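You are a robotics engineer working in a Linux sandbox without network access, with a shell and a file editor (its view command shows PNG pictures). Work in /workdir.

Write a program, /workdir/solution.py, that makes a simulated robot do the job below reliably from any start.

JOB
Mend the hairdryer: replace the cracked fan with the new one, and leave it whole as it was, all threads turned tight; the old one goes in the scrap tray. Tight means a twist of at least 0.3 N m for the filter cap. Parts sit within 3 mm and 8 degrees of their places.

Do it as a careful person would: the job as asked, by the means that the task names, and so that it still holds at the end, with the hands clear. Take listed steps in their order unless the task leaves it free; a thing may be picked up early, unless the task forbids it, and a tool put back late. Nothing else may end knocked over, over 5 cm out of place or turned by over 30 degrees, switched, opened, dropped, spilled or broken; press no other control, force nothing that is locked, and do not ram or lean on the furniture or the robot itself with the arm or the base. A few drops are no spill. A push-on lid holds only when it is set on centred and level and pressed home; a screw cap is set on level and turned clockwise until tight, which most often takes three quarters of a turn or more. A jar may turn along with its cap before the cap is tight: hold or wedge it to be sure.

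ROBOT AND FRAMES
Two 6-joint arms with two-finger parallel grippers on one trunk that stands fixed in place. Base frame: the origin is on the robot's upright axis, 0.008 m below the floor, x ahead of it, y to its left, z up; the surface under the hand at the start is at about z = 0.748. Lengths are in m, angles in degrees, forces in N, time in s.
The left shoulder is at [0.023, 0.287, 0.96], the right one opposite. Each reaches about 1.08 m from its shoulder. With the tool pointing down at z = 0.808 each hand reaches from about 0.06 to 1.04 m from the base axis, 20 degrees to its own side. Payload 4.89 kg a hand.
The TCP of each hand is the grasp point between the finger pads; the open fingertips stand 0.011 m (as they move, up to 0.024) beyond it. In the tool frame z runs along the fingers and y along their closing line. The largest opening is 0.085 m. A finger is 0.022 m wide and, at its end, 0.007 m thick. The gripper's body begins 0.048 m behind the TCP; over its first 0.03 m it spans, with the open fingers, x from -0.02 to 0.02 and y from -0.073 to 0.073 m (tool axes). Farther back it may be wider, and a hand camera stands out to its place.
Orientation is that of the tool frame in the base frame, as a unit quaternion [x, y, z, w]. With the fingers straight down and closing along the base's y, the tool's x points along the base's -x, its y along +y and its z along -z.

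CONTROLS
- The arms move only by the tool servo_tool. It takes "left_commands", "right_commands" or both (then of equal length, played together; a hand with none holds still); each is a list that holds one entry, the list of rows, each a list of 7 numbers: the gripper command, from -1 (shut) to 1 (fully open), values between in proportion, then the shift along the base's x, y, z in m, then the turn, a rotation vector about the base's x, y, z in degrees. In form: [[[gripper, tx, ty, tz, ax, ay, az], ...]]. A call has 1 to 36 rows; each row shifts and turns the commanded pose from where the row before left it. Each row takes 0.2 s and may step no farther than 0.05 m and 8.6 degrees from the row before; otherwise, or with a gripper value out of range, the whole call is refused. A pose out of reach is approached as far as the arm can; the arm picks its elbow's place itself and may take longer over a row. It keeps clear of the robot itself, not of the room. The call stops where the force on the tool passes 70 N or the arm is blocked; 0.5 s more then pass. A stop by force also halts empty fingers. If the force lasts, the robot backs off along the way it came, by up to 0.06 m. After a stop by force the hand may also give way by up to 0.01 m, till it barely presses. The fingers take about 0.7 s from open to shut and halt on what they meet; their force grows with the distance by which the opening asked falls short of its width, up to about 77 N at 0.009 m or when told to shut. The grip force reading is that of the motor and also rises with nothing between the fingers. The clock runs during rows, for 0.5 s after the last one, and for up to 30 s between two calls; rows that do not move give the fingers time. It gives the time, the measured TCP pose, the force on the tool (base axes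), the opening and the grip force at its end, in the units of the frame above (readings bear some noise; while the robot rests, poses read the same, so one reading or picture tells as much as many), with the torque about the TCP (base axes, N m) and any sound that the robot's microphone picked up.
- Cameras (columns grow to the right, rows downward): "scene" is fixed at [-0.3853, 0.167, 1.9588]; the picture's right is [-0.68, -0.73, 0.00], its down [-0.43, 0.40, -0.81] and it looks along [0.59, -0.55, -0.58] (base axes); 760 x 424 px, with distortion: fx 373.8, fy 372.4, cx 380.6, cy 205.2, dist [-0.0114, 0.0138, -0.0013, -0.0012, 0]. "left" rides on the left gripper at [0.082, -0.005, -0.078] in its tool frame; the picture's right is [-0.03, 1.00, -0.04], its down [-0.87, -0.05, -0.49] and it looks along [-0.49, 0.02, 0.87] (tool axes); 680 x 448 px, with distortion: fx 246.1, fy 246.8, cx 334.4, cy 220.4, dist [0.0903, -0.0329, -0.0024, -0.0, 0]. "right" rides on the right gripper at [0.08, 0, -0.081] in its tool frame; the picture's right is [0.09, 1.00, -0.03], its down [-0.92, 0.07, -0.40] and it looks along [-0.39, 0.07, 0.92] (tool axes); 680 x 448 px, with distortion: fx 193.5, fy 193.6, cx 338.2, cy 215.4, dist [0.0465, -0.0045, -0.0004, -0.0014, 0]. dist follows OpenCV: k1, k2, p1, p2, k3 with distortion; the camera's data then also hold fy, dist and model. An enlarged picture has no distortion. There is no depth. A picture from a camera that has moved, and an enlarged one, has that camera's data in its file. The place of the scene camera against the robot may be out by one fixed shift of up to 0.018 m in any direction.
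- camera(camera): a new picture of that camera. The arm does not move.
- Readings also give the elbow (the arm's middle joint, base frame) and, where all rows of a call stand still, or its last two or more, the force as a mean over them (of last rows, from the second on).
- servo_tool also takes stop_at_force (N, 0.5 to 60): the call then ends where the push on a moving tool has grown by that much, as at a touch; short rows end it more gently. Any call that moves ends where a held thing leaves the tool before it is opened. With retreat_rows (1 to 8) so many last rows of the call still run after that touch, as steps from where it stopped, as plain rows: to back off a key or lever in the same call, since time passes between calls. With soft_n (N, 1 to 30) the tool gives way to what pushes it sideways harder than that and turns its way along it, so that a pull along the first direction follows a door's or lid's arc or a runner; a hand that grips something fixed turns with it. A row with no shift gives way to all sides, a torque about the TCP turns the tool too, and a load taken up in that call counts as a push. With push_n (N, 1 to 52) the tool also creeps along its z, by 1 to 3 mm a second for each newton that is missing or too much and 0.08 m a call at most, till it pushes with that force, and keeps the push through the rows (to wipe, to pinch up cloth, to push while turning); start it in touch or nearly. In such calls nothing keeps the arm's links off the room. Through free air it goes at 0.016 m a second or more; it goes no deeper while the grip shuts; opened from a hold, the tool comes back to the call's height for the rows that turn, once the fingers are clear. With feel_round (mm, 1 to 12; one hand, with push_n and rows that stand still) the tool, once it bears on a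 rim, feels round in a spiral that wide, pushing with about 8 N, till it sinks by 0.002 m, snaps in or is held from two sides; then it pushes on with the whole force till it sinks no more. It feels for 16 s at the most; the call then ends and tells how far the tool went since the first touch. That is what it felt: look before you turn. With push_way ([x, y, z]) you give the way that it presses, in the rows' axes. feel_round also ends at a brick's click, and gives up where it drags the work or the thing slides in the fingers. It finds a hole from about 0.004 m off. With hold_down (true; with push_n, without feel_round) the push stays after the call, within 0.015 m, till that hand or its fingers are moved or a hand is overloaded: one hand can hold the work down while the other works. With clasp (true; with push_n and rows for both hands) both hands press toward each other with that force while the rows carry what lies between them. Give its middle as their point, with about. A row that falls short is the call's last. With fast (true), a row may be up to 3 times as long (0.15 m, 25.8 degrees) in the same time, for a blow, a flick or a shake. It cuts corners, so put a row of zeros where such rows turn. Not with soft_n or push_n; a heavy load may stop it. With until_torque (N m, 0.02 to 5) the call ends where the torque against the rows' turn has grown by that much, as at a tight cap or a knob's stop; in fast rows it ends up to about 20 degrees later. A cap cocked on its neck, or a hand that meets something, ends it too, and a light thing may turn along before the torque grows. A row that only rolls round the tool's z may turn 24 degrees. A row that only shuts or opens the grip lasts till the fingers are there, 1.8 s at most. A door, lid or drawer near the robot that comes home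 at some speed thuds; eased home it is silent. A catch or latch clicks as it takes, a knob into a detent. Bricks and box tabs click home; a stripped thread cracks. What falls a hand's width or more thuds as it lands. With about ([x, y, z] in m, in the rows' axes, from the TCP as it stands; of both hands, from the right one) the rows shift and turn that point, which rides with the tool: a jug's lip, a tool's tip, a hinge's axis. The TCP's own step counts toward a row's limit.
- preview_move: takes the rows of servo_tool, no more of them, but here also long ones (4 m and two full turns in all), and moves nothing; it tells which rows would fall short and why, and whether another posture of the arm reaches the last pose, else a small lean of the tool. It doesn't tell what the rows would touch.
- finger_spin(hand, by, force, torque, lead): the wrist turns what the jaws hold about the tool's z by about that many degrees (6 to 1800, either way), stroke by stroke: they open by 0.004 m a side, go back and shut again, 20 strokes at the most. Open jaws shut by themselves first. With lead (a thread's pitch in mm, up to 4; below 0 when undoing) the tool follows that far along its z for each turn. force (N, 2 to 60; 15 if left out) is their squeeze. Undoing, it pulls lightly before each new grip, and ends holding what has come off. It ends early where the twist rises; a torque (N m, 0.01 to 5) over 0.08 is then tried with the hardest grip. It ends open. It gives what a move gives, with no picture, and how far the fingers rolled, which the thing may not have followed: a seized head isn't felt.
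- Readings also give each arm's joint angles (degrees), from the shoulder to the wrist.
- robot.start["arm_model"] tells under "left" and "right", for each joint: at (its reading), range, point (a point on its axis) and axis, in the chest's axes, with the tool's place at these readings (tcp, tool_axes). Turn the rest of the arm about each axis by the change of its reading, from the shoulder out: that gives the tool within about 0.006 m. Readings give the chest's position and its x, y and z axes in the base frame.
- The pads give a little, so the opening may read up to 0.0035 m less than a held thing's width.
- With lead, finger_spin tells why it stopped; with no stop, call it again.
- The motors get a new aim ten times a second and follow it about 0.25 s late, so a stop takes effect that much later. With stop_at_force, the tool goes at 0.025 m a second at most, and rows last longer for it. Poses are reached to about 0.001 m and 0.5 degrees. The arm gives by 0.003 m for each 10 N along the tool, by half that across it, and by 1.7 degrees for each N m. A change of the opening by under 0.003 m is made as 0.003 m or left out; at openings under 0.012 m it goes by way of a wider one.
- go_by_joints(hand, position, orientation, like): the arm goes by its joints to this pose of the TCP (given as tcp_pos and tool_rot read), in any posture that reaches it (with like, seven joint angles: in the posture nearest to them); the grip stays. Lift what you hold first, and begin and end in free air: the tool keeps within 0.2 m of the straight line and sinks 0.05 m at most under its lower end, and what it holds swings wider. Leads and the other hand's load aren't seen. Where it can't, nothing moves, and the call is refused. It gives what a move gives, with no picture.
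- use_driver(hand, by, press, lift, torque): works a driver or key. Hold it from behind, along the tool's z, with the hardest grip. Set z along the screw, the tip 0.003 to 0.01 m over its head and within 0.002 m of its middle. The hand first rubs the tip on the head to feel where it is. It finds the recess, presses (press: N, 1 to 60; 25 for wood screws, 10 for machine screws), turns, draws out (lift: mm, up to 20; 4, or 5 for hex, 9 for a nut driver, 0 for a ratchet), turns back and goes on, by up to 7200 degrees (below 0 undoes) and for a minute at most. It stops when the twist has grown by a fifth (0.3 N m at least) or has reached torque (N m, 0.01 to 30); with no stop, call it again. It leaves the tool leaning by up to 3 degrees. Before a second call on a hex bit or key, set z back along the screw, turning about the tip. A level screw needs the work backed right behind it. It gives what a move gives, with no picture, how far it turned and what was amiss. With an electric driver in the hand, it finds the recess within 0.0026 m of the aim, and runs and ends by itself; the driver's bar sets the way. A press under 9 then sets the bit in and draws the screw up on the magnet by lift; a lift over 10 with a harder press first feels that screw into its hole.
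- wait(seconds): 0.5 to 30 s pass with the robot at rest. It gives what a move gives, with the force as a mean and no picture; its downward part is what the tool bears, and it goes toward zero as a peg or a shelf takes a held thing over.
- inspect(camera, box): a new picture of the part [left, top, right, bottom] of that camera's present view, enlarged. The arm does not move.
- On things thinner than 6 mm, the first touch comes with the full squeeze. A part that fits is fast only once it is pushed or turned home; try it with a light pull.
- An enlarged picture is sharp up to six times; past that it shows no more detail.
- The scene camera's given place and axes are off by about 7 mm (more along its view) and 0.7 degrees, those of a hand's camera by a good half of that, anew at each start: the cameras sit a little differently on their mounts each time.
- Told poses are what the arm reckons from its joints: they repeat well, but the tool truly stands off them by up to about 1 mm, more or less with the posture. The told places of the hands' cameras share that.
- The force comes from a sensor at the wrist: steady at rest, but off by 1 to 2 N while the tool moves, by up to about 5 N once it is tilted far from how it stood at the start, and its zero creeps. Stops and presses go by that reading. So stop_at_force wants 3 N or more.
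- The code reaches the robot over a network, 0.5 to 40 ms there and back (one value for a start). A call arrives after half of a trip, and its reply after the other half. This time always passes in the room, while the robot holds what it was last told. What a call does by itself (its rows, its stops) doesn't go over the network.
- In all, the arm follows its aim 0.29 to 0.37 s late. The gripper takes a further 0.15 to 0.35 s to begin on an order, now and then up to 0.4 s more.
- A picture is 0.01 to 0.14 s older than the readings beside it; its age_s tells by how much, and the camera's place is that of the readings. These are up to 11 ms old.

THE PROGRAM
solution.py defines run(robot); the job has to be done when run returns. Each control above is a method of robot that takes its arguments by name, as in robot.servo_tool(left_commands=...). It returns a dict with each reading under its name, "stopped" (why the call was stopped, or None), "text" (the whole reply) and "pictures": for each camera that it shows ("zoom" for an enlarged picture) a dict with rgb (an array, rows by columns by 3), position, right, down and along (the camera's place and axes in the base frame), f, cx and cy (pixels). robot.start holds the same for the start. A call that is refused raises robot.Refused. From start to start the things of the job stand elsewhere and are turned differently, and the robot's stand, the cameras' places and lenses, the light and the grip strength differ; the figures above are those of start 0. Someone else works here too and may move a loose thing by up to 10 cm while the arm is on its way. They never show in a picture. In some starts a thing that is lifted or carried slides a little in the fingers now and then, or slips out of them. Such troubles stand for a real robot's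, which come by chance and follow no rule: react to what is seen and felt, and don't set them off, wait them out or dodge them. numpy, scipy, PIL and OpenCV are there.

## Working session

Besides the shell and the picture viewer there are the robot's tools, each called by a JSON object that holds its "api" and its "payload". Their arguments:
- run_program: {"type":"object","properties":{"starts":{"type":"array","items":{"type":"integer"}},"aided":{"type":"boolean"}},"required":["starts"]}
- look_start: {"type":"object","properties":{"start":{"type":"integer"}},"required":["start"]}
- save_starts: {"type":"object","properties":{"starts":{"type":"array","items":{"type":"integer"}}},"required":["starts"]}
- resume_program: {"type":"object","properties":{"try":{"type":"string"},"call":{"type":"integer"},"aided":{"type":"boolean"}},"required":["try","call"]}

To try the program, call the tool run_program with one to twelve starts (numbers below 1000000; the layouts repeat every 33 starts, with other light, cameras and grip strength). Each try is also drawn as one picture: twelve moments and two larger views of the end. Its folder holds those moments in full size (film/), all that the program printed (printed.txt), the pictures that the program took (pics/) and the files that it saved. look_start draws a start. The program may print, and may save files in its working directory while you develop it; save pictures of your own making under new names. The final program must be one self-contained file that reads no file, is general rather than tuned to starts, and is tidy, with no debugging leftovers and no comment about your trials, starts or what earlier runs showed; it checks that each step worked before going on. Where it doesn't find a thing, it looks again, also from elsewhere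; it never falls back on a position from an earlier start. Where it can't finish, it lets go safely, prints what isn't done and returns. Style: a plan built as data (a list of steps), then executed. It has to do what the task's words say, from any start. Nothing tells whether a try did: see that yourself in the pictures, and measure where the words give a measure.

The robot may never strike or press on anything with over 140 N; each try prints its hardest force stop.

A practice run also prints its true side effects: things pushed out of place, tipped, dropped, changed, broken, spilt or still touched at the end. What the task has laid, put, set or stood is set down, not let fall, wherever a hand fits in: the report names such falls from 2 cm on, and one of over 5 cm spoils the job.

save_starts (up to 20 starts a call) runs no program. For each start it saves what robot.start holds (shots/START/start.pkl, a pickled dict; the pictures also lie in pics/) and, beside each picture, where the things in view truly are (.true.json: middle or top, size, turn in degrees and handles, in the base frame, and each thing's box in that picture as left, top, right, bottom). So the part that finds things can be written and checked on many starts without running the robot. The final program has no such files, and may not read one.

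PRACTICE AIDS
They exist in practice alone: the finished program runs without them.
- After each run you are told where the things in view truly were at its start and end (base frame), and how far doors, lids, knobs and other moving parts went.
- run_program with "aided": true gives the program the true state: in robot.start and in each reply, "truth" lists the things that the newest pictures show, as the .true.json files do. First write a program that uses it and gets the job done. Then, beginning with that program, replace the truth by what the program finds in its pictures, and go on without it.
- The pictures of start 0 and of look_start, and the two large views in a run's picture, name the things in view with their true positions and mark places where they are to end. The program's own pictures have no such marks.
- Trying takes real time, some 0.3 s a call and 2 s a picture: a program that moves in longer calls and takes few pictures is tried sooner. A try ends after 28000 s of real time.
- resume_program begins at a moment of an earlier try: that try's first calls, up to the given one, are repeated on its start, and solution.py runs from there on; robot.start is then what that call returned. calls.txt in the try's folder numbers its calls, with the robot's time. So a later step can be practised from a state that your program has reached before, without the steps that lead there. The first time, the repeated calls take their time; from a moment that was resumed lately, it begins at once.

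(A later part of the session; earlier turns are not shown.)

```bash
cd /workdir && cat src/e_job.py; cat tmp/dbg.py
```

```text
# --------------------------------------------------------------------------- the job

@dataclass
class Hold:
    """How a part sits in a hand."""
    part: Part
    foot: np.ndarray        # in the tool frame
    pitch: float            # of the tool, at which the part hangs upright
    width: float


class Job:
    """The steps of the repair and the handling that they share."""

    def __init__(self, robot):
        readings = dict(robot.start)
        self.arms = [Arm(robot, name, readings) for name in ("left", "right")]
        self.middle = np.array([0.8, np.mean([arm.position[1] for arm in self.arms]), 0.0])
        self.shifts = itertools.cycle([(0.0, 0.0), (-0.06, 0.09), (-0.06, -0.09)])
        self.views, self.bench, self.planner = [], None, None

    # ---- looking

    def survey(self):
        """Take pictures from above with both hands and find the dryer and the tray in them."""
        middle = self.middle + [*next(self.shifts), 0.0]
        for arm in self.arms:
            arm.grip(FULL_OPENING)
            arm.follow([arm.rest])
        for arm in self.arms:
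            for ahead, aside in ((-0.14, 0.26), (0.0, 0.26), (0.14, 0.26), (0.14, 0.08), (0.0, 0.06), (-0.14, 0.08)):
                position = middle + [ahead, arm.side * aside, SURVEY_HEIGHT]
                while not arm.posture(position, 0.0, 0.0, FULL_OPENING)[0][0]:
                    position -= 0.005 * heading(arm.bearing(position))
                arm.follow([np.r_[position, 0.0, 0.0]])
                self.views.append(arm.look())
            arm.follow([arm.rest])
        top = find_dryer(self.views, middle)
        if top is None:
            raise Failed("the hairdryer is not to be seen")
        self.map_bench(top, top[2] - USUAL_SCALE * DRYER_HEIGHT)

    def map_bench(self, top, table_z):
        self.bench = Bench(self.views, top, table_z)
        self.planner = Planner(self.arms, self.bench)

    def measure(self):
        """Feel the heights of cap and table, and set both cameras right by the cap."""
        near, far = sorted(self.arms, key=lambda arm: apart(arm.shoulder, self.bench.top))
        top = at_height(self.bench.top, self.feel_height([near], self.bench.top))
        table_z = self.feel_height([near], *self.planner.parking_places(CAP))
        scale = (top[2] - table_z) / DRYER_HEIGHT
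        if not 0.88 < scale < 1.15:
            raise Failed("the heights that were felt do not fit the hairdryer")
        for arm in (near, far):
            views = []
            for turned, distance in ((-120, 0.05), (-40, 0.13), (40, 0.05), (120, 0.13)):
                self.go(self.planner.viewpoint([arm], top, distance, turned))
                arm.grip(FULL_OPENING)
                views.append(arm.look(top, 0.042))
            top = calibrate_camera(arm, views, top, scale, arm is far)
        self.map_bench(top, table_z)

    def feel_height(self, arms, aims, liking=0.0):
        pose = best_of((self.planner.pose(arm, 0, aims, SHUT_TIP, 0.0, liking, headroom=0.03, touching=True)
                        for arm in arms), "feel a height")
        pose.arm.grip(0.0)
        self.go(pose, above=0.022)
        if not pose.arm.touch_down(0.045):
            raise Failed("the fingertips met nothing")
        height = pose.arm.contact_height(SHUT_TIP)
        pose.arm.shift(0.02 * UP)
        return height

    def locate(self, arm, part, near, within):
        """Where the hand's camera sees the part's foot around near, or None."""
        scale = self.bench.scale
        view = arm.look(near + scale * part.height / 2 * UP, within + 0.8 * part.height + 0.5 * part.radius)
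        fits = [fit_part(view, part, scale, foot) for foot in likely_feet(view, part, scale, near, within, 3)]
        for fit in sorted(fits, key=lambda fit: -fit.match):
            if within <= 0.03:
                return fit.foot if fit.match > 0.55 else None
            foot = self.locate(arm, part, fit.foot, 0.015) if fit.match > 0.3 else None
            if foot is not None:
                return foot
        return None

    def search(self, part, near=None):
        """Look for a part from one place after another, beginning where it is most likely."""
        bench = self.bench
        bench.feet.pop(part, None)
        if near is None:
            grid = Grid(bench.top, np.array([0.19, 0.28]), 0.0016)
            score = part_match(self.views, grid, part, bench.scale, bench.table_z)
            near = grid.place(np.unravel_index(score.argmax(), score.shape), bench.table_z)
        aims = Grid(near, 0.4, 0.1).points(bench.table_z).reshape(-1, 3)
        for aim in sorted(aims[bench.over_table(aims)], key=lambda aim: apart(aim, near)):
            pose = self.planner.viewpoint(self.arms, aim, 0.25)
            self.go(pose)
            pose.arm.grip(FULL_OPENING)
            foot = self.locate(pose.arm, part, aim, 0.12)
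            if foot is not None:
                bench.feet[part] = foot
                bench.account_for(bench.cells_of(bench.part_block(part), 0.02))
                return
        raise Failed(f"the {part.name} is not to be found")

    def see_in_hand(self, arm):
        """Measure how the part sits between the fingers."""
        hold, scale = arm.holds, self.bench.scale
        foot = arm.position + arm.axes @ hold.foot
        view = arm.look(foot + scale * hold.part.height / 2 * UP, 0.012 + 0.6 * hold.part.height + 0.6 * hold.part.radius)
        fits = [fit_part(view, hold.part, scale, guess, free_height=True, hinge=arm.axes[:, 1])
                for sunk in (0.0, 0.005) for guess in likely_feet(view, hold.part, scale, foot - sunk * UP, 0.01)]
        fit = max(fits, key=lambda fit: fit.match, default=None)
        if fit and fit.match > 0.55:
            hold.foot = (fit.foot - arm.position) @ arm.axes * [1.0, 0.0, 1.0]
            lean = np.degrees(np.arcsin(fit.axis @ heading(arm.yaw)))
            if abs(lean) > 3.0:
                hold.pitch = arm.pitch + lean
        return fit

    # ---- handling

    def go(self, pose, above=0.0):
        """Take one hand to a pose, with the other out of its way."""
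        for arm in self.arms:
            if arm is not pose.arm:
                self.retire(arm)
        self.planner.travel(pose, above)

    def retire(self, arm):
        self.planner.travel(Pose(arm, None, arm.rest[:3], 0.0, 0.0, 0.0))

    def width(self, part):
        return 2 * self.bench.scale * part.radius

    def grasp_point(self, part, pitch):
        """Where the part's foot is in the tool frame when it is properly held."""
        lean = np.sin(np.radians(pitch))
        drop = part.tips_at + 0.011 * (1 - lean) * lean
        return np.array([0.011 * lean, 0.0, tip_length(self.width(part))]) - drop * UP @ tool_axes(0.0, pitch)

    def grasp(self, arm, pitch, part, feet, liking=0.0, **around):
        """The best pose in which the hand holds the part with its foot at one of these places."""
        return self.planner.pose(arm, pitch, feet, self.grasp_point(part, pitch), self.width(part) + JAW_PLAY, liking,
                                 touching=bool(np.all(apart(feet, self.bench.top) < 0.01)), **around)

    def pick(self, part, goals, liking=0.0):
        """Take the part in a hand that can also bring it to one of the goals."""
        bench = self.bench
        for _ in range(5):
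            foot = bench.feet.pop(part)
            poses = [together(self.grasp(arm, pitch, part, foot), self.grasp(arm, pitch, part, goals, liking))
                     for arm in self.arms for pitch in PITCHES]
            bench.feet[part] = foot
            pose = best_of(poses, f"take the {part.name}")
            self.go(pose, above=bench.scale * part.height - part.tips_at + 0.02)
            pose.arm.grip(self.width(part) + JAW_PLAY)
            seen = self.locate(pose.arm, part, foot, 0.025)
            if seen is None:
                self.search(part, foot)
            elif apart(seen, foot) > 0.006:
                bench.feet[part] = seen
            else:
                self.close_on(replace(pose, aim=seen, position=pose.position + seen - foot), part)
                return pose.arm
        raise Failed(f"the {part.name} is not where it was seen")

    def close_on(self, pose, part):
        """From above the part, go down around it and grip it."""
        arm = pose.arm
        arm.grip(self.width(part) + JAW_PLAY)
        arm.settle(at_height(pose.position, arm.position[2]), pose.yaw, pose.pitch)
        depth = arm.position[2] - pose.position[2]
        if arm.touch_down(depth, force=6.0):
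            arm.shift(depth * UP)
            raise Failed(f"the fingers met something beside the {part.name}")
        arm.settle(pose.position, pose.yaw, pose.pitch)
        arm.grip(self.width(part) - part.squeeze)
        if abs(arm.opening - self.width(part)) > 0.0035:
            arm.grip(self.width(part) + JAW_PLAY)
            arm.shift(depth * UP)
            raise Failed(f"the fingers did not get hold of the {part.name}")
        arm.holds = Hold(part, (pose.aim - arm.position) @ arm.axes * [1.0, 0.0, 1.0], pose.pitch, arm.opening)
        self.bench.feet.pop(part, None)

    def carry(self, arm, goals, liking=0.0):
        """Bring the held part over the best of the goals, and note how it sits in the fingers by then."""
        hold, bench = arm.holds, self.bench
        to_dryer = bool(np.all(apart(goals, bench.top) < 0.01))
        above = 0.008 + (bench.scale * hold.part.entry if to_dryer else TRAY_RIM)
        for _ in range(2):
            pose = best_of([self.planner.pose(arm, hold.pitch, goals, hold.foot, hold.width + JAW_PLAY, liking,
                                              turned=arm.yaw - arm.bearing(arm.position), touching=to_dryer)],
                           f"set the {hold.part.name} down")
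            self.go(pose, above)
            goals, liking, foot = pose.aim, 0.0, hold.foot
            self.see_in_hand(arm)
            if np.linalg.norm(hold.foot - foot) < 0.003 and hold.pitch == pose.pitch:
                break
        arm.settle(pose.aim + above * UP - tool_axes(pose.yaw, hold.pitch) @ hold.foot, pose.yaw, hold.pitch)
        return pose.aim

    def lower(self, arm, goal):
        """Lower the held part till it bears on something; how far above the goal its foot then is."""
        if not arm.touch_down(arm.point(arm.holds.foot)[2] - goal[2] + 0.008):
            raise Failed(f"the {arm.holds.part.name} met nothing to stand on")
        return arm.contact_height(arm.holds.foot) - goal[2]

    def release(self, arm, foot):
        hold, arm.holds = arm.holds, None
        self.bench.feet[hold.part] = foot
        arm.grip(hold.width + JAW_PLAY)
        arm.shift((self.bench.scale * hold.part.height - hold.part.tips_at + 0.02) * UP, step=0.01)

    def holder(self, part, goals, liking=0.0):
        """The hand that holds the part, once it has been picked up."""
        arms = [arm for arm in self.arms if arm.holds and arm.holds.part is part]
        return arms[0] if arms else self.pick(part, goals, liking)

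    def is_fast(self, arm):
        """Whether the held part resists a light pull."""
        arm.shift(0.0035 * UP, step=0.001)
        arm.stay(3)
        fast = arm.force[2] - arm.free_force[2] < -2.0
        arm.shift(-0.0035 * UP, step=0.001)
        return fast

    # ---- steps

    def cap_stroke(self):
        foot, point = self.bench.seat(CAP) + CAP.proud / 2 * UP, self.grasp_point(CAP, 0.0)
        ends = max((self.planner.stroke(arm, foot, point, self.width(CAP) + JAW_PLAY) for arm in self.arms),
                   key=lambda ends: ends[0].score)
        if np.isinf(ends[0].score):
            raise Failed("no hand has room to turn the filter cap")
        return ends

    def unscrew(self):
        start, end = self.cap_stroke()
        arm, rows = start.arm, round((end.yaw - start.yaw) / TURN_STEP)
        self.go(start, above=0.04)
        for stroke in range(int(MOST_CAP_TURN / (rows * TURN_STEP))):
            risen = min(stroke * rows * TURN_STEP / 360 * THREAD_PITCH, CAP.proud)
            self.close_on(replace(start, aim=self.bench.seat(CAP) + risen * UP), CAP)
            if arm.play([[0, 0, THREAD_PITCH * TURN_STEP / 360, 0, 0, TURN_STEP]] * rows)["stopped"]:
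                raise Failed("the filter cap does not turn")
            if not self.is_fast(arm):
                return
            arm.holds, self.bench.feet[CAP] = None, self.bench.seat(CAP)
            arm.grip(self.width(CAP) + JAW_PLAY)
        raise Failed("the filter cap does not come off")

    def put_aside(self, part):
        if part in self.bench.feet and not self.bench.on_dryer(part):
            return
        places = self.planner.parking_places(part)
        arm = self.holder(part, *places)
        foot = self.carry(arm, *places)
        if abs(self.lower(arm, foot)) > 0.009:
            self.bench.bare &= apart(self.bench.grid.points(0.0), foot) > 0.04
            raise Failed(f"something is in the way where the {part.name} was to stand")
        self.release(arm, foot)
        if self.locate(arm, part, foot, 0.025) is None:
            self.search(part, foot)

    def pull_fan(self):
        """Pull the cracked fan off its shaft while the other hand presses the dryer into its stand."""
        bench, planner = self.bench, self.planner
        seat, spot = bench.seat(OLD_FAN), bench.dryer_block(0.093, HANDLE_DEPTH).top
        pairs = []
        for (puller, helper), pitch in itertools.product((self.arms, self.arms[::-1]), PITCHES):
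            at_tray = self.grasp(puller, pitch, OLD_FAN, *bench.tray_places())
            for helper_pitch, turned in itertools.product((20, 30, 40, 50), (-40, 0, 40)):
                press = planner.pose(helper, helper_pitch, spot, SHUT_CORNER, 0.0, turned=turned, touching=True)
                if press:
                    balls = helper.posture(press.position, press.yaw, press.pitch, 0.0)[1][0]
                    pull = together(self.grasp(puller, pitch, OLD_FAN, seat, other_balls=balls), press)
                    if pull:
                        pairs.append((pull.score + (0.3 * at_tray.score if at_tray else -0.01), pull, press))
        if not pairs:
            raise Failed("the two hands have no room at the hairdryer")
        _, pull, press = max(pairs, key=lambda pair: pair[0])
        press.arm.grip(0.0)
        self.go(press, above=0.015)
        if not press.arm.touch_down(0.025) or abs(press.arm.contact_height(SHUT_CORNER) - spot[2]) > 0.008:
            raise Failed("the fingertips did not find the hairdryer's handle")
        press.arm.stay(10, push_n=28, push_way=[0, 0, -1], hold_down=True)
        planner.travel(pull, above=0.03)
        self.close_on(pull, OLD_FAN)
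        stuck = pull.arm.shift(0.02 * UP, step=0.001, stop_at_force=50)["stopped"]
        pull.arm.stay(3)
        if stuck or pull.arm.force[2] - pull.arm.free_force[2] < -3.0:
            pull.arm.settle(pull.position, pull.yaw, pull.pitch)
            self.release(pull.arm, seat)
            raise Failed("the cracked fan does not come off")
        press.arm.shift(0.022 * UP, step=0.01)

    def scrap(self):
        """Lay the cracked fan in the tray."""
        arm = self.holder(OLD_FAN, *self.bench.tray_places())
        foot = self.carry(arm, *self.bench.tray_places())
        arm.look()
        if abs(self.lower(arm, foot)) > 0.009:
            raise Failed("the cracked fan did not reach the tray's floor")
        self.release(arm, foot)
        self.locate(arm, OLD_FAN, foot, 0.025)

    def fit(self, part):
        """Put a part on the dryer, feeling for its seat if it comes to rest too high."""
        seat = self.bench.seat(part)
        arm = self.holder(part, seat)
        self.carry(arm, seat)
        for reach in (1, 2, 3, 4):
            if self.lower(arm, seat) < part.proud + 0.002:
                self.release(arm, seat + part.proud * UP)
                self.locate(arm, part, seat + part.proud * UP, 0.01)
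                return
            arm.stay(5, push_n=10, feel_round=reach, push_way=[0, 0, -1])
            arm.shift(0.004 * UP, step=0.002)
        raise Failed(f"the {part.name} does not go into its seat")

    def press_fan(self):
        """Press the new fan's hub with shut fingertips till it snaps on, and try it with a light pull."""
        seat = self.bench.seat(NEW_FAN)
        hub = self.bench.part_block(NEW_FAN).top
        pose = best_of((self.planner.pose(arm, 0, hub, SHUT_TIP, 0.0, -0.01 * apart(arm.shoulder, hub), headroom=0.03,
                                          touching=True) for arm in self.arms), "press the new fan")
        arm = pose.arm
        arm.grip(0.0)
        self.go(pose, above=0.015)
        if not arm.touch_down(0.025) or abs(arm.contact_height(SHUT_TIP) - hub[2]) > 0.004:
            raise Failed("the new fan's hub is not where it should be")
        for push in (20, 35, 52):
            if "snap" in str(arm.stay(12, push_n=push).get("heard")):
                break
        arm.shift(0.035 * UP, step=0.01)
        pose = best_of([self.grasp(arm, 0, NEW_FAN, seat)], "try the new fan")
        self.go(pose, above=0.035)
        self.close_on(pose, NEW_FAN)
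        fast = self.is_fast(arm)
        self.release(arm, seat)
        if not fast:
            raise Failed("the new fan is still loose")

    def tighten(self):
        end, start = self.cap_stroke()
        arm, rows = start.arm, round((start.yaw - end.yaw) / TURN_STEP)
        self.go(start, above=0.04)
        for _ in range(int(MOST_CAP_TURN / (rows * TURN_STEP))):
            self.close_on(start, CAP)
            seated = arm.play([[0, 0, 0, 0, 0, -TURN_STEP / 3]] * 3 * rows, push_n=4, until_torque=0.15)["stopped"]
            for _ in range(30 if seated else 0):
                arm.play([[0, 0, 0, 0, 0, -0.7]] + [np.zeros(6)] * 2)
                if arm.twist > CAP_TWIST:
                    self.release(arm, self.bench.seat(CAP))
                    return
            arm.holds, self.bench.feet[CAP] = None, self.bench.seat(CAP)
            arm.grip(self.width(CAP) + JAW_PLAY)
        raise Failed("the filter cap does not get tight")

    def stand_clear(self):
        for arm in sorted(self.arms, key=lambda arm: -arm.position[2]):
            self.retire(arm)


@dataclass(frozen=True)
class Step:
    what: str
    action: object
    parts: tuple = ()


PLAN = [
    Step("look the bench over", Job.survey),
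    Step("measure the hairdryer", Job.measure),
    Step("find the new fan", Job.search, (NEW_FAN,)),
    Step("unscrew the filter cap", Job.unscrew),
    Step("put the filter cap aside", Job.put_aside, (CAP,)),
    Step("put the fan guard aside, with the lint filter on it", Job.put_aside, (GUARD,)),
    Step("pull the cracked fan off", Job.pull_fan),
    Step("lay the cracked fan in the scrap tray", Job.scrap),
    Step("put the new fan on the shaft", Job.fit, (NEW_FAN,)),
    Step("press the new fan home", Job.press_fan),
    Step("put the fan guard and the lint filter back", Job.fit, (GUARD,)),
    Step("set the filter cap on its thread", Job.fit, (CAP,)),
    Step("screw the filter cap tight", Job.tighten),
    Step("take the hands clear", Job.stand_clear),
]


def run(robot):
    job = Job(robot)
    for step in PLAN:
        print(step.what)
        step.action(job, *step.parts)


# ---- development only
import pickle, time as _t, traceback
np.set_printoptions(precision=1, suppress=True, linewidth=200)
_LOG = []; _TH = {}; _N = [0]
class _Robot:
    def __init__(s, r): s._r = r; s.start = r.start; s.Refused = r.Refused; s._note(r.start)
    def _note(s, rep):
        t = rep.get('truth')
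        for x in (t or []):
            o = _TH.get(x['name']); held = [a.holds.part.name for a in (_JOB[0].arms if _JOB else []) if a.holds]
            if 'fan guard' in held: held.append('lint filter')
            if o and 'centre' in x and 'box' not in x['name'] and 'can' not in x['name'] and x['name'] not in held and np.linalg.norm(np.subtract(x['centre'], o['centre'])) > 0.008:
                print('      #%d MOVED' % _N[0], x['name'], o['centre'], '->', x['centre'], 'tilt', x['tilt'])
            _TH[x['name']] = x
        s.last_truth = t
    def __getattr__(s, n):
        f = getattr(s._r, n)
        def g(**k):
            rep = f(**k); _N[0] += 1; s._note(rep)
            ex = {a: b for a, b in rep.items() if not a.startswith(('left', 'right', 'chest', 'text', 'pictures', 'truth', 'time', 'stopped'))}
            st = rep.get('stopped')
            if n == 'servo_tool' and ex or (st and 'force on the tool changed' not in st):
                h = 'left' if 'left_commands' in k else 'right'
                print('      #%d' % _N[0], n, {a: b for a, b in k.items() if 'commands' not in a}, st, ex, rep.get(h + '_contact_force'), rep.get(h + '_torque'))
            return rep
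        return g
def _true(part):
    x = _TH.get(part.name)
    return (at_height(x['centre'], x['foot_top_z'][0]), x['tilt']) if x else (np.full(3, np.nan), None)
def _wrap(cls, name, after):
    f = getattr(cls, name)
    def g(self, *a, **k):
        r = f(self, *a, **k); after(self, r, *a, **k); return r
    setattr(cls, name, g)
def _look(arm, v, at=None, radius=None):
    _LOG.append(dict(n=_N[0], pic=dict(v.picture), hand=arm.name, p=arm.position, axes=arm.axes, w=arm.opening, at=at, radius=radius, truth=arm.robot.last_truth,
                     shift=arm.camera_shift, turn=arm.camera_turn, holds=arm.holds and arm.holds.part.name, tag=traceback.extract_stack()[-3].name))
_wrap(Arm, 'look', _look)
def _loc(job, r, arm, part, near, within, *a, **k):
    _LOG[-1].update(part=part.name, near=near, within=within)
    print('    #%d locate' % _N[0], arm.name, part.name, within, None if r is None else ('vs guess', (r - near) * 1e3, 'vs truth', (r - _true(part)[0]) * 1e3))
_wrap(Job, 'locate', _loc)
_sih = Job.see_in_hand
def _see(job, arm):
    h = arm.holds; f0 = h.foot.copy(); r = _sih(job, arm); _LOG[-1].update(part=h.part.name, near=arm.point(f0))
    print('    #%d in hand' % _N[0], h.part.name, r and 'match %.2f tilt %.1f y %.1f' % (r.match, r.tilt, 1e3 * (r.foot - arm.position) @ arm.axes[:, 1]), 'change', (h.foot - f0) * 1e3, 'vs truth', (arm.point(h.foot) - _true(h.part)[0]) * 1e3, _true(h.part)[1])
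    return r
Job.see_in_hand = _see
_wrap(Planner, 'travel', lambda p, r, pose, above=0: pose.aim is not None and print('    #%d travel' % _N[0], pose.arm.name, (pose.aim - p.bench.top) * 1e3, 'yaw %.0f pitch %.0f score %.1f' % (pose.yaw, pose.pitch, pose.score * 1e3)))
_wrap(Job, 'lower', lambda j, r, arm, goal: print('    #%d lower %.1f' % (_N[0], r * 1e3), arm.force))
_wrap(Job, 'is_fast', lambda j, r, arm: print('    #%d fast' % _N[0], r))
_wrap(Job, 'close_on', lambda j, r, pose, part: print('    #%d close' % _N[0], part.name, 'w %.1f of %.1f' % (pose.arm.opening * 1e3, j.width(part) * 1e3), pose.arm.read('grasp_force'), pose.arm.force - pose.arm.free_force))
_JOB = []
_wrap(Job, 'release', lambda j, r, arm, foot: None)
_tw = Arm.twist.fget
Arm.twist = property(lambda a: (print('      twist %.2f' % _tw(a)), _tw(a))[1])
def _mb(j, r, top, tz):
    _JOB[:] = [j]
    t = _TH.get('filter cap')
    print('    bench', top * 1e3, 'table %.1f scale %.3f heading %.1f' % (tz * 1e3, j.bench.scale, j.bench.heading), t and (t['centre'], t['foot_top_z']), _TH.get('new fan', {}).get('foot_top_z'), [(a.camera_shift * 1e3, np.degrees(a.camera_turn)) for a in j.arms])
_wrap(Job, 'map_bench', _mb)
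_run = run
import builtins, io
_OUT = io.StringIO()
def print(*a): builtins.print(*a, file=_OUT)
def run(robot):
    t0 = _t.process_time()
    try:
        _run(_Robot(robot))
    except Exception:
        print(traceback.format_exc()[-700:])
        for a in (_JOB[0].arms if _JOB else []): a.look()
        print({k: (v['centre'], v['tilt']) for k, v in _TH.items() if 'fan' in k or 'filter' in k})
    finally:
        print('calls', _N[0], 'cpu %.0f' % (_t.process_time() - t0))
        open('log.txt', 'w').write(_OUT.getvalue())
        builtins.print('\n'.join(l[:170] for l in _OUT.getvalue().split('\n') if any(k in l for k in ('MOVED', 'Failed', 'Slipped', 'Error', 'calls', 'rouble', 'done')) and 'raise' not in l))
        for v in _LOG: v['pic']['rgb'] = cv2.imencode('.png', np.asarray(v['pic']['rgb']))[1]
        b = _JOB and _JOB[0].bench
        pickle.dump(dict(views=_LOG, bench=b and dict(top=b.top, table_z=b.table_z, scale=b.scale, heading=b.heading, heights=b.heights.astype(np.float16), bare=b.bare)), open('log.pkl', 'wb'))
```

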